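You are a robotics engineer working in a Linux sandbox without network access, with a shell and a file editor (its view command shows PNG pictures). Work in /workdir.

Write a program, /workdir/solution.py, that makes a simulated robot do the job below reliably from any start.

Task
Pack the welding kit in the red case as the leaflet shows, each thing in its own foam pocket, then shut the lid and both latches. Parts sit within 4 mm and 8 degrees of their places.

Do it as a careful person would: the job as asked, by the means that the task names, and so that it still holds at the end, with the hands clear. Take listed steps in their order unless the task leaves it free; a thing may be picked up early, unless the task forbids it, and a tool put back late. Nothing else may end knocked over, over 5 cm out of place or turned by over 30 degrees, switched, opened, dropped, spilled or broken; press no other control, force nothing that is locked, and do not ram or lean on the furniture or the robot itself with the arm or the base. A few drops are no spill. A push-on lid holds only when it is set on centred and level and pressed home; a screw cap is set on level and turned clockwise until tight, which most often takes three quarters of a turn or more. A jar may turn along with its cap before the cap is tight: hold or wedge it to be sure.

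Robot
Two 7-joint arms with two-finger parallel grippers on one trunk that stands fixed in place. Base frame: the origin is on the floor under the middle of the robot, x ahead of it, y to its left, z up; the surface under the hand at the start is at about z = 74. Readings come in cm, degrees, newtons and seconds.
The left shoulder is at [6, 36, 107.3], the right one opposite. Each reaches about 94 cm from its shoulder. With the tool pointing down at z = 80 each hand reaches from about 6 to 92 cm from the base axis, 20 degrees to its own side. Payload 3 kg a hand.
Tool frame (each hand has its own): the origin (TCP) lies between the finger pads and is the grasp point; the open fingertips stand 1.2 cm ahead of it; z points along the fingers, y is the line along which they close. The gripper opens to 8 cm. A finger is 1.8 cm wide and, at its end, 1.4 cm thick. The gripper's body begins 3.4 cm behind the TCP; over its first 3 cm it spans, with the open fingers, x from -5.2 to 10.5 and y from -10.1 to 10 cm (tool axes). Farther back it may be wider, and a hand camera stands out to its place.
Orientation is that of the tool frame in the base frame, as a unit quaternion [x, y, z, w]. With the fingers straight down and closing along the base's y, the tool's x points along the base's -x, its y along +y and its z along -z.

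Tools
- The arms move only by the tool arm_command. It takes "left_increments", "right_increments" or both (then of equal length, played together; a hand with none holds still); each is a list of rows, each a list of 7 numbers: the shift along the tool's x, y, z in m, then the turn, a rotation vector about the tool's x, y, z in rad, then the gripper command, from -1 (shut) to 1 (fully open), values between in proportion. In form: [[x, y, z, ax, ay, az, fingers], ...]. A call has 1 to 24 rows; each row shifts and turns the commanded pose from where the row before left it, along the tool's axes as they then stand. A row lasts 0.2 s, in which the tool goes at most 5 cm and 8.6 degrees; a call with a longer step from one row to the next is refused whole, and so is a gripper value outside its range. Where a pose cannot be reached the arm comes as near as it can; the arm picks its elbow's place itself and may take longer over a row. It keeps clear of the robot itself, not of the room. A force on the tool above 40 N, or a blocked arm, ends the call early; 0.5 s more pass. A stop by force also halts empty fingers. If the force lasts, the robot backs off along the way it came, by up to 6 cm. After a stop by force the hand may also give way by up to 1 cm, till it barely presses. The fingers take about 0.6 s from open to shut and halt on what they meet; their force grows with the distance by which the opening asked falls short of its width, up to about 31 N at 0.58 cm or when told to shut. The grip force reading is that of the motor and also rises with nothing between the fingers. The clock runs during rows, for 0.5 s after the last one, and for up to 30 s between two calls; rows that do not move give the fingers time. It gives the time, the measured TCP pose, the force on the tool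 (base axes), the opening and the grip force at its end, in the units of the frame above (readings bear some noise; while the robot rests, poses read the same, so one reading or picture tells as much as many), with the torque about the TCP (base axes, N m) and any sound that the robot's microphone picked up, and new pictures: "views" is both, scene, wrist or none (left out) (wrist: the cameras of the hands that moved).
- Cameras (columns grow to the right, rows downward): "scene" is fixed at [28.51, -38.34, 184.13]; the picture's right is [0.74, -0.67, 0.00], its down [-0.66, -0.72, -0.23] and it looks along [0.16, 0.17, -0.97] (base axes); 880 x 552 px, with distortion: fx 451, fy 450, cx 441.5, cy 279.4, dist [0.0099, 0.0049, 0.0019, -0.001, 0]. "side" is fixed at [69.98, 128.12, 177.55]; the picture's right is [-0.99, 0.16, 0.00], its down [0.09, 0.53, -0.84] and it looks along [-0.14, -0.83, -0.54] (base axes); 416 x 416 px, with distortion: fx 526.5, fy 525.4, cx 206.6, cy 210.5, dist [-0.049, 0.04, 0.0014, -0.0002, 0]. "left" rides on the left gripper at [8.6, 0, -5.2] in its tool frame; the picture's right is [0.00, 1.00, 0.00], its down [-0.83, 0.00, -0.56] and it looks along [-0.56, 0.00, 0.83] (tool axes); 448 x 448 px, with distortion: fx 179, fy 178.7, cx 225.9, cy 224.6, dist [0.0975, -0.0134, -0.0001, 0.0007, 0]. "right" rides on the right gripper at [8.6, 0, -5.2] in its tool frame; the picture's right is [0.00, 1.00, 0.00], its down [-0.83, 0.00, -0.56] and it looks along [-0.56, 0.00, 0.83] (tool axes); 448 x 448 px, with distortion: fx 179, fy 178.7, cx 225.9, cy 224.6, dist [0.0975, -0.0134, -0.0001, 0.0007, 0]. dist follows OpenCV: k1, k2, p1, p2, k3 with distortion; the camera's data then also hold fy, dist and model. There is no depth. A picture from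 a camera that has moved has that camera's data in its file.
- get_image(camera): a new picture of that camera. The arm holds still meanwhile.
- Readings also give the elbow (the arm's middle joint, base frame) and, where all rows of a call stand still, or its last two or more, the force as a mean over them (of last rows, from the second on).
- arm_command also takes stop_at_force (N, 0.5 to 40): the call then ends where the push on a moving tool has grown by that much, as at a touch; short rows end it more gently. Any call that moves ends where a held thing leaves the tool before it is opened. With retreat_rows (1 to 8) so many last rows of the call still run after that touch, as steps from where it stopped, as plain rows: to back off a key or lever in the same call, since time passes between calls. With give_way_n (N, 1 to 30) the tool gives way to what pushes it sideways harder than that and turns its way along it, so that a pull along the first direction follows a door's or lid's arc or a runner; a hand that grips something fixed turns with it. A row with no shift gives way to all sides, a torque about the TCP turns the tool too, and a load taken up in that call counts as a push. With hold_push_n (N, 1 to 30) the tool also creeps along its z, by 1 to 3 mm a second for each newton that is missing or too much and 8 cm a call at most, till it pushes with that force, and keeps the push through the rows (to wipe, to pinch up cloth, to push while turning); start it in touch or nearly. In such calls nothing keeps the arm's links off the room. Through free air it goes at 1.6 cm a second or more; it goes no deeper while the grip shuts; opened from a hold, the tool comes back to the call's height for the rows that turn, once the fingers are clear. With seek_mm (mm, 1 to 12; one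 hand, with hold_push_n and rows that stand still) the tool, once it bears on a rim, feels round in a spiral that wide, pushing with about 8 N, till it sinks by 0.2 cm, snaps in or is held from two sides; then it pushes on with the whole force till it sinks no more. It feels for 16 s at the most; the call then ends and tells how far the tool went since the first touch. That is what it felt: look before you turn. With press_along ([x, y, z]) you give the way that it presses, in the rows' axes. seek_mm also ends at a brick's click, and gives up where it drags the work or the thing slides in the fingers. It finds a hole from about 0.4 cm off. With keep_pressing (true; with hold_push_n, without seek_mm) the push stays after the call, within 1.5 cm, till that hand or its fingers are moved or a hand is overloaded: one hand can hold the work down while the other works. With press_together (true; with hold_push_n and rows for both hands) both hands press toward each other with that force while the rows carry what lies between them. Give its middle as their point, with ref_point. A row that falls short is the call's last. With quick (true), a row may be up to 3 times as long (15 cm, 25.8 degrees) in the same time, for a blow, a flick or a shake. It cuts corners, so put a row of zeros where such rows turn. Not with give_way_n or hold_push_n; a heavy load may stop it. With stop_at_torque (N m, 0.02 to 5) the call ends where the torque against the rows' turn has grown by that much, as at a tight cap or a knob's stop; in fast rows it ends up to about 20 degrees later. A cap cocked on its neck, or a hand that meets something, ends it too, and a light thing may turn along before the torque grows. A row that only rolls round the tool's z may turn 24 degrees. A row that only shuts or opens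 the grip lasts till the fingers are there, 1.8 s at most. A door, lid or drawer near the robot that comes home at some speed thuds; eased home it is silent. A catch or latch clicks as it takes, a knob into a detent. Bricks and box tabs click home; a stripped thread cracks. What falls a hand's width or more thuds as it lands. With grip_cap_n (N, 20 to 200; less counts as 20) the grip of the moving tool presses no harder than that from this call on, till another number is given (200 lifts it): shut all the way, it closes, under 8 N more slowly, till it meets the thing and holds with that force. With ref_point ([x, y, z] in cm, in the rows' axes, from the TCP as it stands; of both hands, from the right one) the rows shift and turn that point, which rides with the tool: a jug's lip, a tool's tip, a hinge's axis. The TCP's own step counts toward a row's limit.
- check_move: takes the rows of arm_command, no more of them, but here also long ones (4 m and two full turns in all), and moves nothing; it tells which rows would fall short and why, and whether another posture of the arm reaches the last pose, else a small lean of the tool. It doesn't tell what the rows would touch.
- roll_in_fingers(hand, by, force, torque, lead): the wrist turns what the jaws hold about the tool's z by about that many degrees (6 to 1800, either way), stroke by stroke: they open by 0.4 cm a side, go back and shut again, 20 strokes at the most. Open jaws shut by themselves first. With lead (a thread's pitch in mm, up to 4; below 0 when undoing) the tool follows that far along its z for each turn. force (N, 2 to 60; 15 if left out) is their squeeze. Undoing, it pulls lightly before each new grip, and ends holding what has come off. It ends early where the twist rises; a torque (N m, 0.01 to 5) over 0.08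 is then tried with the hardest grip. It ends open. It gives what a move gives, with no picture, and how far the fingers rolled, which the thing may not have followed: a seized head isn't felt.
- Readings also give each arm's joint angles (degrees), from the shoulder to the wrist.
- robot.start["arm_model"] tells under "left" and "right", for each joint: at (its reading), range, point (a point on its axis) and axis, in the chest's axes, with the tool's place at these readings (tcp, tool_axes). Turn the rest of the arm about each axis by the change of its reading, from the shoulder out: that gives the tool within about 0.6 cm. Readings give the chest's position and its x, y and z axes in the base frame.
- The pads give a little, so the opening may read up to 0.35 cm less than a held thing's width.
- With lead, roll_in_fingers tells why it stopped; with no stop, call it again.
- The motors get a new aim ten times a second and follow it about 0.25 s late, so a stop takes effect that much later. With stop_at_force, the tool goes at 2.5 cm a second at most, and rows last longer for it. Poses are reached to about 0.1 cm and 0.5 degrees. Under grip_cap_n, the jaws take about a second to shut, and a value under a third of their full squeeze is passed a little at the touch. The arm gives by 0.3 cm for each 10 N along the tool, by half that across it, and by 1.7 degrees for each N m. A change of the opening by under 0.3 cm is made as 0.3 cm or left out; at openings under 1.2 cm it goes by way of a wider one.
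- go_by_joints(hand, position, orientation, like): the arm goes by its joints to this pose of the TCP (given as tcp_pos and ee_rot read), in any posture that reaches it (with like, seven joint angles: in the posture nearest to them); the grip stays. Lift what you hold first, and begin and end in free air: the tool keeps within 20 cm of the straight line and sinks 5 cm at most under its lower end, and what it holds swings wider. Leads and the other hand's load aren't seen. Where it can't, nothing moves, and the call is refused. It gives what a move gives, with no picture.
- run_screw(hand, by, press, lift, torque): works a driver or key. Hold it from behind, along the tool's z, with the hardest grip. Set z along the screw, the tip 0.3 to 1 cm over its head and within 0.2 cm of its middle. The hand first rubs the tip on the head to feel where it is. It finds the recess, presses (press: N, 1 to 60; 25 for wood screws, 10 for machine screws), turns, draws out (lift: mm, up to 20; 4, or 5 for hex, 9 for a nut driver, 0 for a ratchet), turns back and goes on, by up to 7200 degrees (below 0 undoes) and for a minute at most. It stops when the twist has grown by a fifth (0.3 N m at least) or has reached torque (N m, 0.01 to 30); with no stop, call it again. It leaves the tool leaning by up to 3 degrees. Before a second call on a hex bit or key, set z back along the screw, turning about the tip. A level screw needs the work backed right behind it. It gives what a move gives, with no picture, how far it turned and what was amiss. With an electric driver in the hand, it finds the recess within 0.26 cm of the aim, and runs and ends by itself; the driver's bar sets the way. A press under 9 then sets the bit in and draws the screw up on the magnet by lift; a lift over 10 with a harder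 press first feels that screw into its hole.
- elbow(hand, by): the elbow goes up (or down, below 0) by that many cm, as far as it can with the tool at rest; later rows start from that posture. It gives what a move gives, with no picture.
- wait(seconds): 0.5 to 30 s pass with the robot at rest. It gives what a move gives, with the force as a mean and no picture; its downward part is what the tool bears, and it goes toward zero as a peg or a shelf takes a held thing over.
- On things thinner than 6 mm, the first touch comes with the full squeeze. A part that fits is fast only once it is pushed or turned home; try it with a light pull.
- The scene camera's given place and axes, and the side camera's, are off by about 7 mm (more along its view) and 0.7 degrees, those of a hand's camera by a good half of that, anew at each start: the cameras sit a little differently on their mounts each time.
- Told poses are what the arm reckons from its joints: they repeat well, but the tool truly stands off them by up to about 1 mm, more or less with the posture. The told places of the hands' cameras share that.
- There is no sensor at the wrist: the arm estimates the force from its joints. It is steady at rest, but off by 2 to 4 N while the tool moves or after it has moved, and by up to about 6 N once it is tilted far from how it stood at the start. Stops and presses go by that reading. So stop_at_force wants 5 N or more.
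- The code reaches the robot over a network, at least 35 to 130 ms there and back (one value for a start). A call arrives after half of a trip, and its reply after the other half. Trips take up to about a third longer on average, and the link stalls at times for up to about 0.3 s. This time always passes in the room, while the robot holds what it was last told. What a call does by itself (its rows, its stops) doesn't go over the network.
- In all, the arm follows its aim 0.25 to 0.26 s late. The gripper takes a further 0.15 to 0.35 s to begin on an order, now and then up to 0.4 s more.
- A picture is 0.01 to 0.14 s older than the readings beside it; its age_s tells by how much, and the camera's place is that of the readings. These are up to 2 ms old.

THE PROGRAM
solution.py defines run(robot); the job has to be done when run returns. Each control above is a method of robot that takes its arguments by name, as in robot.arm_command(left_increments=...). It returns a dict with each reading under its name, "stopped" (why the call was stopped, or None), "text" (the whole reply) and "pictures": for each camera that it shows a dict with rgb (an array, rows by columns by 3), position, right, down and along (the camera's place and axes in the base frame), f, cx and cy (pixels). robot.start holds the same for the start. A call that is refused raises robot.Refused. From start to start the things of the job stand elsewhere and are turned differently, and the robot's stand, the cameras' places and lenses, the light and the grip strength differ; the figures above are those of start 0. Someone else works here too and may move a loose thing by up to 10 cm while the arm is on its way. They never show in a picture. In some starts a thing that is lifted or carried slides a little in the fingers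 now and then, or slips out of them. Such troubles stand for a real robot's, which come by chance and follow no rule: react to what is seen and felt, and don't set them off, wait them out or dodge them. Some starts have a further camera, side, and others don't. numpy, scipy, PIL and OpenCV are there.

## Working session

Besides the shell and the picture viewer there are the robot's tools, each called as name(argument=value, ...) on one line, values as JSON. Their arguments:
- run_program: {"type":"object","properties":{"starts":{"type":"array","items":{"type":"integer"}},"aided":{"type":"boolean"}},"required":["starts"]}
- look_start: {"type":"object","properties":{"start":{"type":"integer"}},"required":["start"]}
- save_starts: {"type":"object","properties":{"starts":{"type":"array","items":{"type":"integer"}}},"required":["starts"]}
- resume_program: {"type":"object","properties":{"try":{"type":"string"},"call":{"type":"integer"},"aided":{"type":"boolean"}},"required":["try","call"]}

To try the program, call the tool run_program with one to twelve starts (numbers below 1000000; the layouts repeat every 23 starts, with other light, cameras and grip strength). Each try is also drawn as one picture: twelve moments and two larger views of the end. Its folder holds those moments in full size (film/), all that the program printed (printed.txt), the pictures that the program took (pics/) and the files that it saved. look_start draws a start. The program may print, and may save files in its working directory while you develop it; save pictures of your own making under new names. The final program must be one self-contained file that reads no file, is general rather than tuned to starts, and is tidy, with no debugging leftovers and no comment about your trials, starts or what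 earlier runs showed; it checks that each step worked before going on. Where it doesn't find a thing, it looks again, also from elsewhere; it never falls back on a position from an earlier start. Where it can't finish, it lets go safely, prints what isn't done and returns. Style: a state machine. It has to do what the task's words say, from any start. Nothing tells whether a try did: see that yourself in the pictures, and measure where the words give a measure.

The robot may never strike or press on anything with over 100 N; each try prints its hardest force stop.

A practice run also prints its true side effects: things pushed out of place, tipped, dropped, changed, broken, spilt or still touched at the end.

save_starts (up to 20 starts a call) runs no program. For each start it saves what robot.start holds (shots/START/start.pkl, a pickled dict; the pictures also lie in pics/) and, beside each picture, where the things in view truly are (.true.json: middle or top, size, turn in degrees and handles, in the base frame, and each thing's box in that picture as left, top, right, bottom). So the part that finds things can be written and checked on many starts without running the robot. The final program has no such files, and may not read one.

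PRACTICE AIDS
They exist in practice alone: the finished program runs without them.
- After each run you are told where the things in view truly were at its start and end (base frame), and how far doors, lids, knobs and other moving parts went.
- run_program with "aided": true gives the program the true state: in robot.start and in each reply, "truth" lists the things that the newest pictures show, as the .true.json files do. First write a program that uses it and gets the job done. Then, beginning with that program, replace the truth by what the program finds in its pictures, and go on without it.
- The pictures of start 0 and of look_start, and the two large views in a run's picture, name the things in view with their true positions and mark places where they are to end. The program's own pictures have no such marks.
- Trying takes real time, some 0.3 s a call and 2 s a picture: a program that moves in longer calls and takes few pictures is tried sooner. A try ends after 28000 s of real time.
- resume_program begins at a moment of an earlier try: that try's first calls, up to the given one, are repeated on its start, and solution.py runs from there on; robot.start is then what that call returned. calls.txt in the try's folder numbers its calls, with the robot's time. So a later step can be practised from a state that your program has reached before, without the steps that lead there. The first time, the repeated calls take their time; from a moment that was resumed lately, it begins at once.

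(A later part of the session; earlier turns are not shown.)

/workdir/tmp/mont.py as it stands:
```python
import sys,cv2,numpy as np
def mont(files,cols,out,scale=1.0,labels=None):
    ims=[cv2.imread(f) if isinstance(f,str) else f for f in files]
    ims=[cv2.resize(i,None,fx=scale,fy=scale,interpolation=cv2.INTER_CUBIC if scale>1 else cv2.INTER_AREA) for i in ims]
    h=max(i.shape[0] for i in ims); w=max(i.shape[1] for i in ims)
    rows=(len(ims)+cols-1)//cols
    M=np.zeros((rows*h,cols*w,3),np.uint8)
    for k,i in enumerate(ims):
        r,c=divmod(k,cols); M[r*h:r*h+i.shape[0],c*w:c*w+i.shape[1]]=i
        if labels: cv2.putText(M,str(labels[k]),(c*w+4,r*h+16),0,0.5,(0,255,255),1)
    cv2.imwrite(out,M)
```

```bash
cd /workdir; cat src/e_plan.py
```

```text
# ---------------------------------------------------------------------------- what is known

@dataclass(eq=False)
class Part:
    """A thing that lies loose, and the views in which it was last seen from near by."""
    kind: Kind
    pose: np.ndarray
    views: tuple = ()

    @property
    def solids(self):
        return moved(self.pose, self.kind.solids)


class Scene:
    """The case with its lid, the furniture round it, and the things that are loose or packed."""

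    def __init__(self, case):
        self.case = self.bench = case
        self.lid = LID_OPEN
        self.loose = []
        self.packed = {}

    def fixtures(self, lid=None, flaps=FLAPS):
        lid = lid_frame(self.lid if lid is None else lid)
        return moved(self.bench, [BENCH] + FURNITURE) + moved(self.case, [FOAM] + TRAY + moved(lid, LID + flaps))

    def things(self, without=None):
        return ([solid for part in self.loose if part is not without for solid in part.solids]
                + [solid for pocket, pose in self.packed.items() for solid in moved(self.case @ pose, pocket.kind.solids)])

    def empty_pockets(self):
        return [pocket for pocket in POCKETS if pocket not in self.packed]

    def missing(self, kind):
        """How many parts of a kind are neither packed nor found."""
        wanted = sum(pocket.kind is kind for pocket in self.empty_pockets()) if kind.pockets else 1
        return wanted - sum(part.kind is kind for part in self.loose)

    def fit_case(self, views, reaches, arm=None, solids=()):
        """Fits the case's frame to the mouths of the empty pockets."""
        edges = joined([pocket.edges for pocket in self.empty_pockets()])
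        level = frame(self.case[:3, 3], (0, 0, heading(self.case)))
        return fit(views, lambda eye: edges, level, (1, 1, 0.1, 0.08, 0.08, 2), reaches,
                   moved(self.case, TRAY) + self.things() + list(solids), arm=arm)

    def fit_part(self, views, part, reaches=(6, 4, 2.5, 1.5, 1.5)):
        doubt = (0.5, 0.5, 0.05 if len(views) > 1 else 0.01, 0.05, 0.05, 8)
        near = [view for view in views if np.linalg.norm(view.eye - part.pose[:3, 3]) < 30 + part.kind.radius]
        reaches = (12, 9, *reaches) if part.kind is WELDER else reaches
        return fit(near, part.kind.edges, part.pose, doubt, reaches, self.fixtures()[1:] + self.things(part))

    def detect(self, views):
        """Looks in the views for the things that are missing, the plainest first."""
        solids = moved(self.bench, FURNITURE) + moved(self.case, TRAY + moved(lid_frame(self.lid), LID))
        tops = {}
        for group in ([WELDER], [BLOCK], [TAPE], [FOOT], [KEY], [MARKER], [COUPLER], CUPS + NOSES, [BOLT]):
            wanted, finds = sum(self.missing(kind) for kind in group), []
            if not wanted:
                continue
            focus = group[0].focus
            top = tops[focus] = tops.get(focus) or TopView(views, self.bench, focus, solids)
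            low = top.points[top.seen] * (1, 1, 0) + (0, 0, BENCH_HEIGHT + 1.5)
            free = top.seen.copy()
            free[top.seen] = distance(moved(self.case, [FOAM]) + self.things(), low) > 0.8
            for kind in group:
                for pose in top.guesses(kind, np.eye(4), free, 3 + wanted * (3 if kind is BOLT else 1)):
                    found = self.fit_part(views, Part(kind, pose), (5, 3, 1.5))
                    finds.append((found.agreement * found.count / (found.count + 20), Part(kind, found.pose)))
            settled = []
            for score, part in sorted(finds, key=lambda find: -find[0]):
                if score > 0.45 and all(apart(part.pose, other.pose)[0] > part.kind.radius for other in settled):
                    settled.append(part)
                    if self.missing(part.kind) > 0:
                        self.loose.append(part)


# ---------------------------------------------------------------------------- planning

@dataclass
class Grasp:
    """The tool's frame in a part's. With a skew, the closing fingers turn the part into line."""
    pose: np.ndarray
    width: float
    cost: float
    skew: float = 0.0

    def on(self, pose):
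        at = pose @ self.pose
        return frame(carry(at, (0, 0, 0.7)), (0, 0, self.skew)) @ shift(*-carry(at, (0, 0, 0.7))) @ at

    @property
    def span(self):
        skew = np.radians(abs(self.skew))
        return self.width / np.cos(skew) + 1.8 * np.tan(skew)


@dataclass
class LidHold:
    """An arm holds the lid by a latch, with a tilt that changes from open to low."""
    arm: Arm
    latch: float
    tilts: tuple
    low: float

    def pose(self, case, angle):
        at = carry(lid_frame(angle), (-16.2, self.latch, 2.55))
        return case @ tool(at) @ spin(y=np.interp(angle, (self.low, LID_OPEN), self.tilts))

    def arc(self, case, start, end, step=2.5):
        return [self.pose(case, angle) for angle in np.linspace(start, end, int(abs(end - start) / step) + 2)]


@dataclass
class Pick:
    arm: Arm
    part: Part
    grasp: Grasp
    opening: float
    hold: LidHold = None


def grasps(kind, tilts, skews=(0,)):
    result = []
    for grip, tilt, skew in itertools.product(kind.grips, tilts, skews):
        rise = 0.5 * np.cos(np.radians(tilt)) + 0.9 * abs(np.sin(np.radians(tilt)))
        cost = 0.08 * abs(tilt) + 0.08 * abs(skew) + 0.4 * np.hypot(*grip.at[:2])
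        result += [Grasp(tool(np.add(grip.at, (0, 0, rise)), yaw) @ spin(y=tilt) @ shift(z=-0.7), grip.width, cost, skew)
                   for yaw in grip.yaws if kind.repeat or not skew]
    return result


def way_out(pose):
    """The poses by which the tool leaves a grasp on the bench: a little up, then back along itself."""
    lifted = shift(z=1.0) @ pose
    return [lifted, lifted @ shift(z=4.2 / pose[2, 2])]


class Planner:
    """Finds routes, viewpoints, grasps and resting places that the arms can take without touching."""

    TILTS = ((0,), (-8, 8), (-15, 15), (-22, 22), (-28, 28, 34), (40, 46))
    PLACE_HOVER = 4.3

    def __init__(self, scene, arms):
        self.scene, self.arms = scene, arms
        self.chance = np.random.default_rng(0)
        self.whim = 0.0

    def other(self, arm):
        return self.arms[arm is self.arms[0]]

    def jitter(self, count):
        """Random costs, so that a step that has failed is planned differently."""
        return self.whim * self.chance.random(count)

    def obstacles(self, arm, hold=None, without=None):
        """What is in an arm's way while the other one is parked or holds the lid."""
        other = self.other(arm)
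        pose = hold.pose(self.scene.case, hold.low) if hold else other.parking
        return self.scene.fixtures(hold.low if hold else LID_OPEN) + self.scene.things(without) + other.solids(pose)

    def route(self, arm, goal):
        """The poses and postures through which the arm can swing to the goal."""
        blanket = box(-21.6, 47.6, -45.7, 150, -FOAM_HEIGHT, 1.3).moved(self.scene.bench)
        solids = self.scene.fixtures() + self.scene.things() + self.other(arm).solids() + [blanket]
        ends, opening = [arm.aim, goal], max(arm.opening, arm.width)
        nodes = ends + [end @ shift(z=-back) for end in ends for back in (7, 15)]
        for end, facing, up, back in itertools.product(ends, ends, (4, 10, 20), (0, 14)):
            nodes.append(shift(*(end[:3, 3] - facing[:3, 3] + (-back, 0, up))) @ facing)
        for _ in range(3):
            path = self.search(arm, np.array(nodes), solids, opening)
            if path:
                return path
            for end, facing in self.chance.integers(2, size=(30, 2)):
                at = ends[end][:3, 3] + self.chance.uniform((-30, -25, -5), (10, 25, 30))
                nodes.append(frame(at - ends[facing][:3, 3]) @ turned(ends[facing], self.chance.normal(0, (10, 10, 40))))
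        raise Setback(f"the {arm.side} arm has no clear way")

    @staticmethod
    def search(arm, nodes, solids, opening):
        """The cheapest clear path from the first node to the second; legs are checked as they are needed."""
        angles, usable = arm.postures(nodes)
        angles[0] = arm.angles
        rooms = arm.room_in(angles, solids, opening, arm.load)
        usable = np.r_[True, usable[1], (usable & (rooms > 0.5))[2:]]
        turns = np.abs(angles[:, None] - angles) @ (1, 1, 1, 1, 0.4, 0.4, 0.25)
        lengths = np.linalg.norm(nodes[:, None, :3, 3] - nodes[:, :3, 3], axis=-1)
        costs, clear = (4 + lengths + 0.1 * turns) * usable * usable[:, None], set()
        for _ in range(60):
            before = dijkstra(costs, indices=1, return_predecessors=True)[1]
            if before[0] < 0:
                return None
            path = [0]
            while path[-1] != 1:
                path.append(before[path[-1]])
            for a, b in zip(path, path[1:]):
                if (a, b) not in clear:
                    leg = np.linspace(angles[a], angles[b], 3 + int(max(turns[a, b] / 3, lengths[a, b] / 1.5)))
                    if arm.room_in(leg, solids, opening, arm.load).min() < min(1.0, rooms[a], rooms[b]) - 0.2:
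                        costs[a, b] = costs[b, a] = 0
                        break
                    clear.add((a, b))
            else:
                stops = []
                for a, b in zip(path, path[1:]):
                    leg = np.linspace(angles[a], angles[b], 2 + int(max(turns[a, b] / 90, lengths[a, b] / 35)))[1:]
                    stops += zip([*arm.chain(leg)[2][:-1], nodes[b]], leg)
                return stops
        return None

    def viewpoint(self, arms, target, far, hold=None, facing=None, oblique=0.0):
        """An arm and a pose from which its camera sees a point from about so far and so oblique."""
        poses, costs = [], []
        for yaw, tilt, up, scale in itertools.product(range(0, 360, 30), (0, 20, -20), (0, 17, 34), (1, 1.35)):
            pose = tool((0, 0, 0), yaw) @ spin(y=tilt)
            way = (pose @ spin(y=up - CAMERA_SLANT))[:3, 2]
            poses.append(shift(*(target - way * far * scale - pose[:3, :3] @ CAMERA_AT)) @ pose)
            costs.append(abs(CAMERA_SLANT - up - tilt - oblique) + 0.6 * abs(tilt) + 0.2 * up + 60 * (scale - 1))
        best = (np.inf, None, None)
        for arm in arms:
            solids = self.obstacles(arm, hold)
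            totals = (np.array(costs) + 10 * self.jitter(len(costs)) + 0.3 * np.linalg.norm(target - arm.shoulder)
                      + [0.15 * apart(pose, arm.aim if facing is None else facing)[1] for pose in poses])
            for batch in np.array_split(np.argsort(totals), 6):
                rooms = arm.room([poses[k] for k in batch], solids, FULL_OPENING)
                good = [k for k, room in zip(batch, rooms) if room > 1.2 and poses[k][2, 3] > BENCH_HEIGHT + 6
                        and not hidden(solids, carry(poses[k], CAMERA_AT), target[None] + (0, 0, 1), 0, 0.75).any()]
                if good:
                    best = min(best, (totals[good[0]], arm, poses[good[0]]), key=lambda option: option[0])
                    break
        if best[1] is None:
            raise Setback("no camera gets a view of that place")
        return best[1:]

    def insertions(self, arm, options, pocket):
        """For each grasp: the cost of packing with it, and the part's frame in the pocket's as it is let go."""
        kind, solids = pocket.kind, self.obstacles(arm)
        turns = [spin(z=yaw) for yaw in np.arange(0, 360, kind.repeat or 15)]
        seats = np.array([[self.scene.case @ pocket.pose @ turn @ grasp.pose for turn in turns] for grasp in options])
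        opening = max(grasp.width for grasp in options) + 0.5
        costs, heights = np.full(seats.shape[:2], np.inf), np.zeros(seats.shape[:2])
        untried = arm.room(shift(z=kind.depth + self.PLACE_HOVER) @ seats.reshape(-1, 4, 4), solids,
                           opening).reshape(costs.shape) > 0.4
        for height in np.arange(0, kind.depth, 0.1):
            if untried.any():
                rooms = arm.room(shift(z=height) @ seats[untried], solids, opening, enough=0.3)
                costs[untried] = np.where(rooms > 0.08, 4 * height + 5 * (0.3 - rooms), np.inf)
                heights[untried] = height
                untried &= np.isinf(costs)
        costs += self.jitter(costs.shape) + [[0.004 * apart(seat, tool(seat[:3, 3]))[1] for seat in row] for row in seats]
        return [(row.min(), shift(z=height[row.argmin()]) @ turns[row.argmin()]) for row, height in zip(costs, heights)]

    def pickups(self, arm, options, pose, solids):
        """For each grasp: the cost of taking a part at a pose with it, and how wide to open for that."""
        at = np.array([grasp.on(pose) for grasp in options])
        spans = np.array([grasp.span for grasp in options])
        costs, openings = np.full(len(at), np.inf), np.zeros(len(at))
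        for span, play in itertools.product(np.unique(spans), (1.2, 0.6)):
            chosen, opening = np.flatnonzero((spans == span) & np.isinf(costs)), span + play
            if len(chosen) and opening <= FULL_OPENING:
                rooms = arm.room(at[chosen], solids, opening, enough=0.4)
                chosen, rooms = chosen[rooms > 0.1], rooms[rooms > 0.1]
                for k, room in zip(chosen, rooms):
                    costs[k], openings[k] = options[k].cost + 4 * (0.4 - room) + (1.2 - play) * 2, opening
                if len(chosen):
                    ways = np.array([[(lifted + hover) / 2, hover] for lifted, hover in map(way_out, at[chosen])])
                    blocked = arm.room(ways.reshape(-1, 4, 4), solids, opening).reshape(-1, 2) < (0.15, 0.4)
                    costs[chosen[blocked.any(1)]] = np.inf
        costs += [0.004 * apart(p, tool(p[:3, 3]))[1] + 0.04 * np.linalg.norm(p[:3, 3] - arm.shoulder) for p in at]
        return costs + self.jitter(len(at)), openings

    def picks(self, part, pocket, options, holds):
        """The ways to pick a part, as (cost of the pick, cost of packing it at once, the pick)."""
        result = []
        for hold in holds:
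            for arm in [self.other(hold.arm)] if hold else self.arms:
                costs, openings = self.pickups(arm, options, part.pose, self.obstacles(arm, hold, part))
                good = np.flatnonzero(np.isfinite(costs))
                if len(good):
                    result += [(costs[k], cost, Pick(arm, part, options[k], openings[k], hold)) for k, (cost, _)
                               in zip(good, self.insertions(arm, [options[k] for k in good], pocket))]
        return result

    def pick(self, part, pocket, held=None):
        """The best way to pick a part: with the lid open if that can be, and so that it can go straight in."""
        tiers = [grasps(part.kind, tilts) for tilts in self.TILTS]
        skewed = grasps(part.kind, sum(self.TILTS, ()), (-55, -40, -20, 20, 40, 55))
        for lowered, groups in ((False, tiers), (True, tiers), (False, [skewed]), (True, [skewed])):
            holds = ([held] if held else []) + self.lid_holds() if lowered else [None]
            found = []
            for options in filter(None, groups):
                found += self.picks(part, pocket, options, holds)
                direct = [way for way in found if np.isfinite(way[1])]
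                if direct:
                    return min(direct, key=lambda way: way[0] + way[1] - 3 * (way[2].hold is held))[2]
            for _, _, pick in sorted(found, key=lambda way: way[0])[:4]:
                load = Load(part.kind, inverse(pick.grasp.pose), pick.grasp.width)
                if self.resting_place(pick.arm, load, pocket, part.pose, pick.hold, part) is not None:
                    return pick
        return None

    def resting_place(self, arm, load, pocket, near, hold=None, without=None):
        """A frame on the bench at which the load can be set down, to be packed from there."""
        scene, kind = self.scene, load.kind
        options = grasps(kind, (0, -10, 10) if kind.repeat else (0,))
        packing = {hand: [grasp for grasp, (cost, _) in zip(options, self.insertions(hand, options, pocket))
                          if np.isfinite(cost)] for hand in self.arms}
        if not any(packing.values()):
            return None
        spots = plane_points(scene.bench, np.arange(-18, 25, 2.0), np.arange(-42, 48, 2.0), -FOAM_HEIGHT).reshape(-1, 3)
        things = scene.fixtures(LID_OPEN)[1:] + scene.things(without)
        spots = spots[distance(things, spots + (0, 0, 1.5)) > 3]
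        turns = np.array([spin(z=yaw) for yaw in range(0, 360, 15 if kind.repeat else 45)])
        poses = (np.array([frame(spot) for spot in spots])[:, None] @ turns).reshape(-1, 4, 4)
        edge = box(-40, -21.6, -60, 150, -5, 5).moved(scene.bench)
        rooms = clearance(things + [edge], poses, cloud(kind.solids, 1.5), 4)
        costs = 0.04 * np.linalg.norm((poses - near)[:, :3, 3], axis=1) - rooms + self.jitter(len(poses))
        poses = poses[np.argsort(costs)][np.sort(costs) < np.inf][rooms[np.argsort(costs)] > 1.0]
        held = Grasp(inverse(load.pose), load.width, 0)
        for batch in np.array_split(poses[:1200], 12):
            batch = batch[arm.room(batch @ held.pose, self.obstacles(arm, hold, without), load.width + 1.2) > 0.1] \
                if len(batch) else batch
            for pose in batch[::len(batch) // 6 + 1]:
                if (np.isfinite(self.pickups(arm, [held], pose, self.obstacles(arm, hold, without))[0][0])
                        and any(np.isfinite(self.pickups(hand, choice, pose, self.obstacles(hand, None, without))[0]).any()
                                for hand, choice in packing.items() if choice)):
                    return pose
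        return None

    def lid_holds(self, lows=(12, 20, 30)):
        """For each arm that can, its best way of taking the lid down to one of these angles."""
        scene, holds = self.scene, []
        for arm in self.arms:
            choices = itertools.product(lows, LATCHES, (0, -15, 15, 30), (-10, -25, -40, -55))
            for low, latch, *tilts in sorted(choices, key=lambda c: (
                    2 * c[0] - 1.5 * c[1] * np.sign(arm.shoulder[1]) + 0.4 * abs(c[2]) + 0.2 * abs(c[3]))):
                hold, angles = LidHold(arm, latch, tuple(tilts), low), np.linspace(low, LID_OPEN, 6)
                poses = [hold.pose(scene.case, angle) for angle in angles]
                if arm.postures(poses + [poses[-1] @ shift(z=-4)])[1].all() and all(
                        arm.room([pose], scene.fixtures(angle, []) + scene.things(), 5)[0] > 0.3
                        for pose, angle in zip(poses, angles)):
                    holds.append(hold)
                    break
        return holds
```

```bash
cd /workdir; cat src/f_job.py dev/debug.py tmp/show.py
```

```text
# ---------------------------------------------------------------------------- the job

class State(Enum):
    FIND_CASE = auto()
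    CALIBRATE = auto()
    SURVEY = auto()
    CHOOSE = auto()
    SEARCH = auto()
    INSPECT = auto()
    PICK = auto()
    CARRY = auto()
    SET_DOWN = auto()
    INSERT = auto()
    CHECK = auto()
    SHUT = auto()
    LATCH = auto()
    RECOVER = auto()
    DONE = auto()


class Job:
    """The state machine. Each state is the method of its name, which gives the next state."""

    SURVEY_POINTS = [(-17, -34), (-2, -33), (14, -33), (29, -35), (-18, -14), (-18, 6),
                     (-17, 27), (-16, 45), (-1, 46), (0, 28), (14, 28), (16, 43), (31, 37)]
    CORRIDOR_POINTS = [(24, -16), (24, 0), (24, 16)]

    def __init__(self, robot):
        self.robot = robot
        self.arms = [Arm(robot, "right"), Arm(robot, "left")]
        self.scene = self.planner = None
        self.hold = self.plan = None
        self.searches = 0
        self.setbacks = 0

    def run(self):
        state = State.FIND_CASE
        while state is not State.DONE:
            note(self, state)
            try:
                state = getattr(self, state.name.lower())()
            except (Setback, self.robot.Refused) as setback:
                print(f"{state.name}: {setback}")
                state = State.RECOVER

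    @property
    def pocket(self):
        return self.scene.empty_pockets()[0]

    # Moves and looks that several states share

    def go(self, arm, goal):
        """Takes an arm to a pose by a clear way. The other one is parked unless it holds the lid."""
        other = self.planner.other(arm)
        if not (self.hold and self.hold.arm is other):
            self.park(other)
        for pose, angles in self.planner.route(arm, goal):
            arm.swing(pose, angles)

    def park(self, arm):
        if apart(arm.aim, arm.parking)[0] > 1:
            for pose, angles in self.planner.route(arm, arm.parking):
                arm.swing(pose, angles)

    def free_arms(self):
        return [arm for arm in self.arms if not (self.hold and self.hold.arm is arm)]

    def look_at(self, arms, target, far, **wishes):
        arm, pose = self.planner.viewpoint(arms, target, far, self.hold, **wishes)
        self.go(arm, pose)
        return arm.look()

    def scan(self, points, far=21, **wishes):
        """Views of points on the bench, as many as can be had."""
        views = []
        for point in points:
            try:
                views.append(self.look_at(self.free_arms(), carry(self.scene.bench, (*point, -FOAM_HEIGHT)),
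                                          far, **wishes))
            except Setback as setback:
                print(f"no look at {point}: {setback}")
        return views

    def update_case(self, view, solids=()):
        for reaches in ((3, 2, 1.5, 1.5), (9, 6, 4, 3, 2, 1.5)):
            found = self.scene.fit_case([view], reaches, solids=solids)
            note(self, "case", found, self.scene.case)
            if found.agreement > 0.6 and found.count > 25:
                self.scene.case = found.pose
                return
        raise Setback("the foam does not show where it was")

    def take_lid(self, hold):
        """Pinches a latch of the open lid by its edges and swings the lid down."""
        arm, scene = hold.arm, self.scene
        self.update_case(self.look_at([arm], carry(scene.case, (-3, hold.latch / 2, 0)), 18))
        pinch = hold.pose(scene.case, LID_OPEN)
        arm.grip(5.5)
        self.go(arm, pinch @ shift(z=-4))
        arm.move(pinch, stop_at_force=10)
        arm.grip(0, 20)
        self.hold = hold
        if abs(arm.width - 3.0) > 0.4:
            raise Setback("the fingers missed the latch")
        self.swing_lid(hold.low)

    def swing_lid(self, angle):
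        self.hold.arm.move(*self.hold.arc(self.scene.case, self.scene.lid, angle), step=1.5)
        self.scene.lid = angle

    def leave_lid(self):
        arm = self.hold.arm
        arm.grip(5.5)
        self.hold = None
        arm.move(arm.aim @ shift(z=-5))

    def set_lid(self, hold):
        """Has the lid held low in the given way, or stand open."""
        if self.hold and self.hold != hold:
            self.park(self.planner.other(self.hold.arm))
            self.swing_lid(LID_OPEN - 1)
            self.leave_lid()
            self.scene.lid = LID_OPEN
        if hold and not self.hold:
            self.take_lid(hold)

    def refit_load(self, arm, view, doubt, reaches):
        found = fit([view], arm.load.kind.edges, arm.pose @ arm.load.pose, doubt, reaches, axes=arm.pose)
        note(self, "load", found, arm.pose @ arm.load.pose, arm.load.kind, arm.pose)
        return replace(found, pose=inverse(arm.pose) @ found.pose)

    # The states

    def find_case(self):
        for arm in self.arms:
            arm.move(shift(z=max(0.0, 122 - arm.aim[2, 3])) @ arm.aim, arm.parking, step=4)
        arm = self.arms[0]
        for at in ((40, -18, 120), (48, -28, 122), (36, -5, 118)):
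            arm.move(tool(at) @ spin(y=10), step=4)
            view = arm.look()
            self.scene = Scene(spot_case(view)[0])
            found = self.scene.fit_case([view], (5, 4, 3, 2, 1.5))
            note(self, "spot", found, self.scene.case)
            if found.agreement > 0.6:
                self.scene = Scene(frame((*found.pose[:2, 3], BENCH_HEIGHT + FOAM_HEIGHT), (0, 0, heading(found.pose))))
                self.planner = Planner(self.scene, self.arms)
                return State.CALIBRATE
        raise Setback("the case is not in sight")

    def calibrate(self):
        """Learns from the foam's pockets how each hand's camera sits on its mount."""
        for arm, y in zip(self.arms, (-4, 3)):
            views = []
            for far, yaw, oblique in ((30, 0, 10), (21, 80, 10), (16, 0, 34), (15, 0, 0), (20, -80, 10), (15, -80, 34)):
                views.append(self.look_at([arm], carry(self.scene.case, (-3, y, 0)), far,
                                          facing=tool((0, 0, 0), yaw), oblique=oblique))
                found = self.scene.fit_case(views, (8, 6, 4, 3, 2, 1.5), arm)
                note(self, "calibrate", found, self.scene.case)
                self.scene.case = found.pose
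            if found.agreement < 0.7:
                raise Setback(f"the {arm.side} camera's pictures do not agree")
        self.scene.bench = frame(self.scene.case[:3, 3], (0, 0, heading(self.scene.case)))
        return State.SURVEY

    def survey(self):
        self.scene.detect(self.scan(self.SURVEY_POINTS))
        return State.CHOOSE

    def choose(self):
        scene = self.scene
        if not scene.empty_pockets():
            return State.SHUT
        parts = sorted((part for part in scene.loose if part.kind is self.pocket.kind),
                       key=lambda part: (not part.views, part.pose[0, 3] > scene.case[0, 3] + 12))
        for part in parts:
            self.plan = self.planner.pick(part, self.pocket, self.hold)
            if self.plan:
                self.set_lid(self.plan.hold)
                return State.PICK if part.views else State.INSPECT
        if scene.missing(self.pocket.kind):
            return State.SEARCH
        raise Setback(f"the {self.pocket.kind.name} cannot be reached")

    def search(self):
        self.searches += 1
        if self.searches > 2:
            return State.DONE
        for hold in self.planner.lid_holds():
            self.set_lid(hold)
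            self.scene.detect(self.scan(self.CORRIDOR_POINTS, 20, oblique=15))
            if not self.scene.missing(self.pocket.kind):
                break
        return State.CHOOSE

    def inspect(self):
        """Looks at the chosen part from above, to see that it is there and is what it seemed."""
        arm, part = self.plan.arm, self.plan.part
        view = self.look_at([arm], carry(part.pose, (*part.kind.grips[0].at[:2], part.kind.height / 2)),
                            10 + 0.8 * part.kind.radius, facing=self.plan.grasp.on(part.pose))
        found = self.scene.fit_part([view], part, (9, 6, 4, 2.5, 1.5))
        note(self, "inspect", found, part.pose, part.kind)
        if found.agreement < 0.4:
            self.scene.loose.remove(part)
            self.scene.detect([view])
            return State.CHOOSE
        strayed = apart(found.pose, part.pose)[0] > 0.3
        part.pose, part.views = found.pose, (view,)
        return State.CHOOSE if strayed else State.PICK

    def pick(self):
        arm, part, grasp = self.plan.arm, self.plan.part, self.plan.grasp
        if abs(arm.opening - self.plan.opening) > 0.1:
            arm.grip(self.plan.opening)
        self.go(arm, way_out(grasp.on(part.pose))[1])
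        views = [view for view in part.views if view.arm is arm] + [arm.look()]
        found = self.scene.fit_part(views, part, (4, 2.5, 1.5, 1.5))
        note(self, "hover", found, part.pose, part.kind)
        if not part.kind.repeat:
            found.pose[:3, :3] = part.pose[:3, :3]
        part.pose, part.views = found.pose, ()
        if self.scene.fit_part(views[-1:], part, (1.5,)).agreement < 0.35:
            return State.CHOOSE
        lifted, hover = way_out(grasp.on(part.pose))
        arm.move(hover, lifted, grasp.on(part.pose), step=0.5, stop_at_force=8)
        in_tool = inverse(arm.pose) @ grasp.on(part.pose) @ inverse(grasp.pose)
        arm.grip(0)
        if not -0.45 < arm.width - grasp.width < 0.25:
            raise Setback(f"the fingers closed to {arm.width} cm on the {part.kind.name}")
        self.scene.loose.remove(part)
        arm.load = Load(part.kind, shift(y=-(in_tool @ grasp.pose)[1, 3]) @ in_tool, arm.width)
        turn = 2.0 if part.kind.repeat else 0.1
        arm.load.pose = self.refit_load(arm, arm.look(), (0.02, 0.1, 0.05, 0.3, 0.1, turn), (5, 3, 2, 1.5)).pose
        arm.move(*way_out(arm.aim), step=1)
        return State.CARRY

    def carry(self):
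        arm = self.plan.arm
        grasp = Grasp(inverse(arm.load.pose), arm.load.width, 0)
        cost, self.seat = self.planner.insertions(arm, [grasp], self.pocket)[0]
        return State.INSERT if np.isfinite(cost) else State.SET_DOWN

    def set_down(self):
        """Puts the part on a free spot of the bench, from which it can be packed."""
        arm, load = self.plan.arm, self.plan.arm.load
        spot = self.planner.resting_place(arm, load, self.pocket, arm.pose, self.hold)
        if spot is None:
            raise Setback(f"there is no place to set the {load.kind.name} down")
        at = spot @ inverse(load.pose)
        lifted, hover = way_out(at)
        self.go(arm, hover)
        arm.move(lifted, shift(z=0.4) @ at, step=1)
        arm.travel(shift(z=-0.15) @ at, step=0.07, stop_at_force=5)
        self.scene.loose.append(Part(load.kind, spot))
        arm.grip(load.width + 0.8)
        arm.load = None
        arm.move(lifted, hover, step=1)
        return State.CHOOSE

    def insert(self):
        arm, scene, pocket = self.plan.arm, self.scene, self.pocket
        load, depth = arm.load, pocket.kind.depth
        self.set_lid(None)

        def over(height, aside=(0, 0)):
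            return shift(*aside, height - self.seat[2, 3]) @ scene.case @ pocket.pose @ self.seat @ inverse(load.pose)

        self.go(arm, over(depth + Planner.PLACE_HOVER))
        view = arm.look()
        self.refit_load(arm, view, (0.1, 0.1, 0.1, 1, 1, 1), (5, 3, 2, 1.5))
        self.update_case(view, moved(arm.pose @ load.pose, load.kind.solids))
        arm.move(over(depth + Planner.PLACE_HOVER), over(depth + 0.25), step=1, stop_at_force=10)
        note(self, "mouth", arm, over(depth + 0.25))
        arm.look()
        low = self.seat[2, 3]
        stopped = arm.travel(over(low - (0.3 if low == 0 else 0)), step=0.1, stop_at_force=6)
        note(self, "down", arm, over(0), stopped)
        if arm.pose[2, 3] - over(low)[2, 3] > 0.4:
            raise Setback(f"the {pocket.kind.name} does not go in")
        arm.grip(load.width + 0.6)
        arm.load = None
        arm.move(shift(z=depth + Planner.PLACE_HOVER - low) @ arm.aim, step=1)
        return State.CHECK

    def check(self):
        arm, scene, pocket = self.plan.arm, self.scene, self.pocket
        seat = pocket.pose @ spin(z=heading(self.seat))
        view = arm.look()
        found = fit([view], pocket.kind.edges, scene.case @ seat, (0.05, 0.05, 0.3, 2, 2, 1), (5, 3, 2, 1.5),
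                    scene.things() + moved(scene.case, TRAY + [box(-11.3, 11.3, -18.8, 18.8, -2, -0.15)]))
        note(self, "check", found, scene.case @ seat, pocket.kind)
        scene.packed[pocket] = seat
        return State.CHOOSE

    def shut(self):
        return State.DONE

    def recover(self):
        return State.DONE


def run(robot):
    Job(robot).run()


# ---- development only: notes and logs
import pickle, time, os
np.set_printoptions(suppress=True, precision=2, linewidth=170)
LOG = dict(log=[], notes=[])
_look = Arm.look
def _logged_look(self):
    v = _look(self); r = self.reply
    pic = {k: x for k, x in r['pictures'][self.side].items()}
    LOG['log'].append(dict(side=self.side, pic=pic, tool=self.pose, width=self.width, truth=r.get('truth'), time=r['time'], load=self.load and (self.load.kind.name, self.load.pose.copy())))
    return v
Arm.look = _logged_look
def _delta(a, b):
    return f"d{(a[:3,3]-b[:3,3])} r{Rotation.from_matrix(a[:3,:3]@b[:3,:3].T).as_rotvec(degrees=True).round(1)}"
def note(job, what, *a):
    t = max(arm.reply['time'] for arm in job.arms); n = len(LOG['log']) - 1
    if isinstance(what, State):
        extra = ''
        if what in (State.INSPECT, State.PICK):
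            p = job.plan; g = p.grasp.on(p.part.pose)
            extra = f"{p.part.kind.name} {carry(inverse(job.scene.bench),p.part.pose[:3,3])[:2].round(1)} {p.arm.side} yaw{np.degrees(np.arctan2(-g[0,1]-g[1,0],g[1,1]-g[0,0])):.0f} slant{slant(g):.0f} skew{p.grasp.skew:.0f} open{p.opening:.1f} lid{job.scene.lid}"
        if what is State.CHOOSE and job.scene and len(job.scene.loose) != getattr(job, '_n', 0) - 1:
            extra = ' '.join(f"{p.kind.name.replace(' ','')[:9]}{tuple(carry(inverse(job.scene.bench),p.pose[:3,3])[:2].round().astype(int).tolist())+((round(heading(p.pose)),) if p.kind.repeat else ())}".replace(' ','') for p in job.scene.loose)
        if what is State.CHOOSE: job._n = len(job.scene.loose)
        print(f"[{t:.0f}s cpu{time.process_time():.0f} call{CALLS[0]}] {what.name} {extra}")
    elif a and isinstance(a[0], Fit):
        f = a[0]; ref = a[1]
        if what == 'load': text = _delta(inverse(a[3]) @ f.pose, inverse(a[3]) @ ref)
        else: text = _delta(f.pose, ref)
        print(f"   #{n} {what} {f.agreement:.2f} n{f.count} {text}" + (f" z{f.pose[2,3]:.2f}" if what != 'load' else ''))
        LOG['notes'].append((n, what, f.pose, a[2].name if len(a) > 2 else None, job.scene.case.copy()))
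    elif a and isinstance(a[0], Arm):
        print(f"   {what} {_delta(a[0].pose, a[1])} F{a[0].force} w{a[0].width} q{a[0].angles.round()} {a[2:]}")
    else:
        print('  ', what, *a)
CALLS = [0]
class Counting:
    def __init__(s, r): s.r = r
    def __getattr__(s, k):
        f = getattr(s.r, k)
        if k in ('start', 'Refused'): return f
        def call(**kw):
            CALLS[0] += 1; out = f(**kw)
            heard = [l for l in out['text'].split('\n') if 'heard' in l]
            if heard or out.get('stopped'): print(f"      call{CALLS[0]} {k}", heard, out.get('stopped'))
            return out
        return call
def script(job): job.run()
def run(robot):
    job = Job(Counting(robot))
    try: script(job)
    finally:
        LOG.update(case=job.scene and job.scene.bench, mounts={a.side: a.mount for a in job.arms})
        print('mounts', [(a.mount[:3,3], turn_of(a.mount)) for a in job.arms])
        pickle.dump(LOG, open('log.pkl', 'wb'))
import sys,pickle,numpy as np,cv2,itertools
sys.path.insert(0,'/workdir'); sys.path.insert(0,'/workdir/tmp')
import solution as S
from mont import mont
def canvas(v,crop=None,sc=2,gain=125):
    H,W=v.image.shape[:2]; x0,y0,x1,y1=[int(round(t)) for t in (crop or (0,0,W,H))]
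    im=np.clip(v.image*gain,0,255).astype(np.uint8)[:,:,::-1]
    im=cv2.copyMakeBorder(im,300,300,300,300,0)[y0+300:y1+300,x0+300:x1+300]
    return cv2.resize(im,None,fx=sc,fy=sc,interpolation=cv2.INTER_CUBIC),(x0,y0,sc)
def dots(cv,uv,col=(0,255,255),r=1):
    im,(x0,y0,sc)=cv
    for p in (np.reshape(uv,(-1,2))-(x0,y0)+.5)*sc-.5:
        cv2.circle(im,(int(p[0]*16),int(p[1]*16)),int(r*16),col,-1,cv2.LINE_AA,4)
def outl(cv,v,solids,step=.5,col=(0,255,255),r=.8):
    for s in solids:
        p=s.outline(v.eye,step)[0]
        if len(p):
            ok=(p-v.eye)@v.pose[:3,2]>1; dots(cv,v.project(p[ok]),col,r)
class FakeArm:
    def __init__(s,side,mount): s.side=side; s.mount=mount
def load(run):
    d=pickle.load(open(f'/workdir/runs/{run}/log.pkl','rb')); arms={k:FakeArm(k,m) for k,m in d['mounts'].items()}
    vs=[]
    for e in d['log']:
        v=S.View(e['pic'],arms[e['side']],S.moved(e['tool'],S.PALM+S.fingers(e['width']))); v.e=e; vs.append(v)
    return d,vs
def overlay(v,kind,pose,size=420,gain=125,pad=12,solids=()):
    e=kind.edges(S.carry(S.inverse(pose),v.eye)); P=S.carry(pose,e[0]); ok=v.sees(P,solids)
    if not ok.any(): return np.zeros((size,size,3),np.uint8)
    P=P[ok]; uv=v.project(P); f,a,c=v.edges(P,e[1][ok]@pose[:3,:3].T,e[2][ok]@pose[:3,:3].T,e[3][ok],1.5)
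    m=(uv.min(0)+uv.max(0))/2; h=round(np.ptp(uv,axis=0).max()/2+pad); m=m.round(); cv=canvas(v,(m[0]-h,m[1]-h,m[0]+h,m[1]+h),size/2/h,gain)
    good=c*np.clip(2-np.abs(((f-uv)*a).sum(1))/.5,0,1)>.5
    dots(cv,uv[good],(255,255,0),1); dots(cv,uv[~good],(0,0,255),1); return cv[0][:size,:size]
```

View /workdir/start0/pics/000_scene.png

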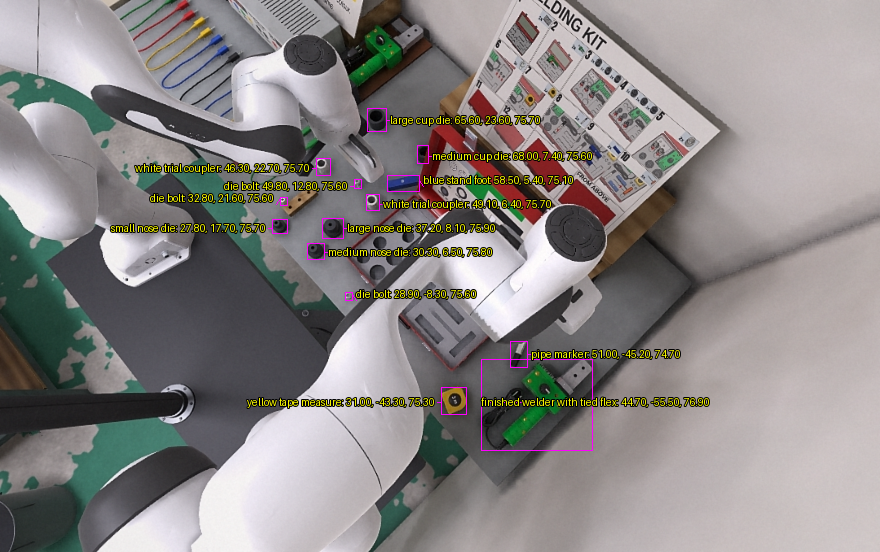

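```bash
cd /workdir; ls runs/013_start12 runs/013_start12/film; cat runs/013_start12/printed.txt | cut -c1-260; cat tmp/feas.py tmp/allfeas.sh tmp/t9.py; cat dev/j2.py
```

```text
runs/013_start12:
calls.txt
film
film.png
log.pkl
pics
printed.txt
solution.py

runs/013_start12/film:
00_0s.png
01_19s.png
02_37s.png
03_56s.png
04_75s.png
05_91s.png
06_138s.png
07_162s.png
08_190s.png
09_224s.png
10_269s.png
11_310s.png
[0s cpu0 call0] FIND_CASE 
   #0 spot 0.88 n1092 d[-0.07 -0.08  0.06] r[-0.   0.  -0.2] z76.24
[8s cpu1 call4] CALIBRATE 
   #1 calibrate 0.99 n1092 d[0.21 0.05 0.01] r[0. 0. 0.] z76.19
   #2 calibrate 0.99 n2042 d[ 0.05 -0.13  0.02] r[ 0.1 -0.  -0.1] z76.21
   #3 calibrate 0.98 n2912 d[-0.02 -0.02  0.02] r[-0.1 -0.1  0. ] z76.23
   #4 calibrate 0.98 n3630 d[-0.02  0.04  0.02] r[0.  0.1 0.5] z76.25
   #5 calibrate 0.98 n4437 d[-0.01 -0.    0.01] r[ 0.1  0.  -0. ] z76.26
   #6 calibrate 0.98 n5149 d[0.01 0.   0.01] r[-0. -0. -0.] z76.27
   #7 calibrate 0.99 n1092 d[ 0.24  0.36 -0.1 ] r[-0.   0.  -0.4] z76.17
   #8 calibrate 0.99 n1917 d[-0.4  -0.47 -0.09] r[ 0.  -0.  -0.1] z76.08
   #9 calibrate 0.99 n2816 d[ 0.   -0.01 -0.08] r[ 0.1  0.  -0.2] z76.00
   #10 calibrate 0.99 n3605 d[ 0.05  0.03 -0.08] r[ 0.  -0.   0.4] z75.92
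   #11 calibrate 0.99 n4537 d[ 0.    0.   -0.06] r[-0. -0.  0.] z75.86
   #12 calibrate 0.98 n5393 d[-0.    0.   -0.04] r[-0. -0.  0.] z75.82
[53s cpu8 call32] SURVEY 
[104s cpu33 call66] CHOOSE welder(2,-36,177) woodenblo(-11,39,0) tapemeasu(-18,-16,-111) standfoot(8,29,117) standfoot(17,36,83) coupler(22,46) coupler(7,44) smallnose(0,36) mediumnos(-17,24) largenose(-17,32) bolt(5,36) bolt(-17,42)
[104s cpu33 call66] INSPECT welder [  1.5 -36.1] right yaw-93 slant0 skew0 open7.3 lid105.0
   #26 inspect 0.77 n193 d[ 0.   -0.05 -0.  ] r[ 0.  -0.   0.3] z74.11
[136s cpu34 call71] PICK welder [  1.5 -36.1] right yaw-93 slant0 skew0 open7.3 lid105.0
   #27 hover 0.76 n364 d[ 0.03 -0.01 -0.03] r[ 0. -0.  0.] z74.07
   #28 load 0.74 n93 d[-0.02  0.12  0.  ] r[-0.3 -0.  -0. ]
[147s cpu34 call78] CARRY 
[147s cpu34 call78] INSERT 
   #29 load 0.64 n91 d[-0.12 -0.01  0.01] r[ 0.1 -0.3  0. ]
   #29 case 0.98 n347 d[0.15 0.06 0.43] r[-0.   0.1  0.3] z76.25
   mouth d[ 0.04 -0.03  0.01] r[-0.1  0.2 -0.3] F[ 1.2  1.3 -3.4] w6.16 q[ 36.  29.   1. 123.  -1.  28.  38.] ()
      call86 arm_command [] stopped in row 21 (right hand): the force on the tool changed by as much as was asked; the commanded pose now lies on the row's line, as far along as the tool got
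   down d[-0.02  0.03  0.04] r[ 0.1  0.  -0. ] F[-0.5 -1.5 -2.6] w6.16 q[ 36.  32.   1. 122.  -1.  26.  37.] (True,)
[170s cpu37 call88] CHECK 
   #31 check 0.87 n120 d[0.06 0.02 0.07] r[ 0.1  0.1 -0. ] z74.72
[171s cpu37 call89] CHOOSE 
[171s cpu37 call89] SEARCH 
   #32 case 0.99 n415 d[-0.02  0.    0.  ] r[ 0.  -0.1  0. ] z76.25
no look at (24, -16): no camera gets a view of that place
   #35 case 0.98 n441 d[-0.03 -0.15 -0.44] r[-0.   0.  -0.1] z75.82
[261s cpu51 call129] CHOOSE woodenblo(-11,39,0) tapemeasu(-18,-16,-111) standfoot(8,29,117) standfoot(17,36,83) coupler(22,46) coupler(7,44) smallnose(0,36) mediumnos(-17,24) largenose(-17,32) bolt(5,36) bolt(-17,42) key(20,-7,46) mediumcup(19,12) marker(9,-24
[261s cpu51 call129] SEARCH 
   #39 case 0.99 n418 d[0.29 0.15 0.43] r[-0.1 -0.  -0.4] z76.24
      call148 arm_command ['heard: thud'] stopped in row 15 (right hand): the held thing left the tool; the commanded pose is now the measured one
SEARCH: the right arm did not get through (stopped in row 15 (right hand): the held thing left the tool; the commanded pose is now the measured one)
[310s cpu51 call148] RECOVER 
mounts [(array([-0.18, -0.01,  0.09]), array([-0.31,  0.18, -0.28])), (array([-0.62, -0.01, -0.67]), array([-0.38,  0.19, -0.04]))]
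import sys; sys.path.insert(0,'/workdir/tmp')
from show import *
import time
np.set_printoptions(suppress=True,precision=1)
L=pickle.load(open('/workdir/tmp/layouts.pkl','rb'))
class R: pass
def kind_of(n):
    for k in S.KIT:
        if k.name in n: return k
def setup(k):
    r=R(); r.start=pickle.load(open(f'/workdir/shots/{k}/start.pkl','rb')); arms=[S.Arm(r,'right'),S.Arm(r,'left')]
    c=L[k]['case']; sc=S.Scene(S.frame((c[0,3],c[1,3],76.18),(0,0,S.heading(c))))
    for t in L[k]['things']:
        kd=kind_of(t['name']); p=S.frame((*t['centre'][:2],74),(0,0,t['yaw']))
        if kd is S.KEY: p=p@S.shift(x=-5.2)
        sc.loose.append(S.Part(kd,p))
    return sc,arms,S.Planner(sc,arms)
def yaw(p): return np.degrees(np.arctan2(-p[0,1]-p[1,0],p[1,1]-p[0,0]))*-1
if __name__=='__main__':
  for k in map(int,sys.argv[1:]):
    sc,arms,pl=setup(k); t0=time.time()
    out=[f"L{k} holds "+' '.join(f"{h.arm.side[0]}{h.latch:.0f}{h.tilts}{h.low}" for h in pl.lid_holds())+' shut '+' '.join(f"{h.arm.side[0]}{h.latch:.0f}{h.tilts}" for h in pl.lid_holds((0,)))]
    for pocket in S.POCKETS:
        ps=[p for p in sc.loose if p.kind is pocket.kind]
        if not ps: continue
        p=ps[0]; t=time.time(); pk=pl.pick(p,pocket); uv=S.carry(S.inverse(sc.case),p.pose[:3,3])
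        nm=''.join(w[:3] for w in p.kind.name.split()[:2])
        if pk is None: out.append(f"!!{nm}({uv[0]:.0f},{uv[1]:.0f},{S.heading(p.pose):.0f})")
        else:
            c,rel=pl.insertions(pk.arm,[pk.grasp],pocket)[0]; sl=S.slant(pk.grasp.pose)
            if pk.hold or sl>1 or not np.isfinite(c) or pk.grasp.skew: out.append(f"{nm}({uv[0]:.0f},{uv[1]:.0f}):{pk.arm.side[0]}"+(' lid' if pk.hold else '')+(f' t{sl:.0f}' if sl>1 else '')+(f' s{pk.grasp.skew}' if pk.grasp.skew else '')+(' RELAY' if not np.isfinite(c) else f' h{rel[2,3]:.1f}')+f' {time.time()-t:.0f}s')
        sc.loose.remove(p); sc.packed[pocket]=pocket.pose
    print(' | '.join(out),round(time.time()-t0),flush=True)
cd /workdir; (OMP_NUM_THREADS=1 timeout 570 python3 tmp/feas.py 0 1 2 3 4 5 6 7 8 9 10 11 > tmp/f1.txt 2>&1 & OMP_NUM_THREADS=1 timeout 570 python3 tmp/feas.py 12 13 14 15 16 17 18 19 20 21 22 > tmp/f2.txt 2>&1; wait); cat tmp/f1.txt tmp/f2.txt | sed 's/ h0\.[0-9]//g; s/ [0-3]s / /g'
import sys; sys.path.insert(0,'/workdir/tmp')
from show import *
import time
np.set_printoptions(suppress=True,precision=2)
for run in sys.argv[1:]:
    d,vs=load(run); case=d['case']; vs=vs[15:]
    truth={(t['name'],tuple(t['centre'])):t for v in vs for t in v.e['truth'] or []}
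    solids=S.moved(case,S.FURNITURE+S.TRAY+S.moved(S.lid_frame(105),S.LID))
    t0=time.time(); tops={h:S.TopView(vs,case,h,solids) for h in (1.3,3.3)}; print(time.time()-t0)
    taken=[S.box(-12.5,12.5,-20,20,-3,0).moved(case)]; parts=[]
    for group in [[S.WELDER],[S.BLOCK],[S.TAPE],[S.FOOT],[S.KEY],[S.MARKER],[S.COUPLER],S.CUPS+S.NOSES,[S.BOLT]]:
      top=tops[group[0].focus]; free=S.clearance(taken,(top.points*(1,1,0)+(0,0,75))[...,None,:])>0.8
      t0=time.time(); out=[]
      for kind in group:
        for g in top.guesses(kind,np.eye(4),free,3*sum(len(k.pockets) for k in group)//len(group)+len(group)+1):
            near=[v for v in vs if np.linalg.norm(v.eye-g[:3,3])<32]
            f=S.fit(near,kind.edges,g,(.5,.5,.03,.3,.3,8),(5,3,2,1.5),solids+parts)
            tt=min(truth.values(),key=lambda t:np.linalg.norm(np.array(t['centre'][:2])-f.pose[:2,3])); e=f.pose[:2,3]-tt['centre'][:2]
            out.append((f.agreement*f.count/(f.count+20),f"   {f.agreement:.2f} n{f.count} {kind.name} {S.carry(S.inverse(case),f.pose[:3,3])[:2].round(1)} {S.heading(f.pose):.0f} moved {S.apart(g,f.pose)[0]:.2f} "+(f"{tt['name'][:14]} {e} {tt['yaw']}" if np.abs(e).max()<1.5 else ''),kind,f))
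      out.sort(key=lambda o:-o[0]); print(round(time.time()-t0,1),len(out)); n=0; acc=[]
      for s,txt,kind,f in out:
          if any(S.apart(f.pose,p)[0]<2 for p in acc): continue
          if s>.5: acc.append(f.pose); taken+=S.moved(f.pose,kind.solids); parts+=S.moved(f.pose,kind.solids); print(txt)
          elif n<2: n+=1; print('      --',txt)

def run(robot):
    np.set_printoptions(suppress=True,precision=2)
    R,L=Arm(robot,'right'),Arm(robot,'left')
    def st(a,t=''):
        piv,ok=a.postures([a.pose]); e=np.array(a.reply[a.side+'_elbow'])
        d=inverse(a.aim)@a.pose
        print(t,a.reply['time'],a.angles,'elbow off',(e-piv[0,3]),'err',d[:3,3],turn_of(d))
    L.move(shift(z=15)@L.aim); L.move(tool((38,36,127)))
    R.move(shift(z=15)@R.aim); R.move(tool((50,-25,112))); st(R,'a')
    for yaw in (60,120,180):
        R.move(tool((50,-25,112),yaw)); st(R,yaw)
    R.read(robot.elbow(hand='right',by=30)); st(R,'elbow'); print(R.reply['text'][:300])
    R.move(tool((55,-5,112),-60)); st(R,'b')
    R.read(robot.elbow(hand='right',by=30)); st(R,'elbow')
    R.move(tool((45,-25,100),90)); st(R,'c')
    def gj(a,pose,like):
        a.read(robot.go_by_joints(hand=a.side,position=list(map(float,pose[:3,3])),orientation=list(map(float,Rotation.from_matrix(pose[:3,:3]).as_quat())),like=like)); a.aim=pose; st(a,'gj'); print(a.reply['text'][:200])
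    gj(R,tool((45,-25,100),90),[15.8,-15,0,145,0,50,-75])
    gj(R,tool((45,-10,95),-60),[33.7,-5,0,145,0,40,93])
    R.command([R.row()]*2); st(R,'still')
    for k in range(3):
        R.move(shift(z=-2)@R.aim); st(R,'down')
    for k in range(6):
        R.move(shift(x=0.02)@R.aim); st(R,'x.02')
    for k in range(4):
        R.move(R.aim@spin(z=0.15)); st(R,'yaw')
    goal=tool((44,-14,90),20); R.move(goal); st(R,'g')
    for k in range(4):
        R.move(goal@inverse(R.pose)@R.aim); d=inverse(goal)@R.pose; print('trim',d[:3,3],turn_of(d))
    print(robot.check_move(right_increments=[[-0.5,0,-0.2,0,0,0,1]]))
```

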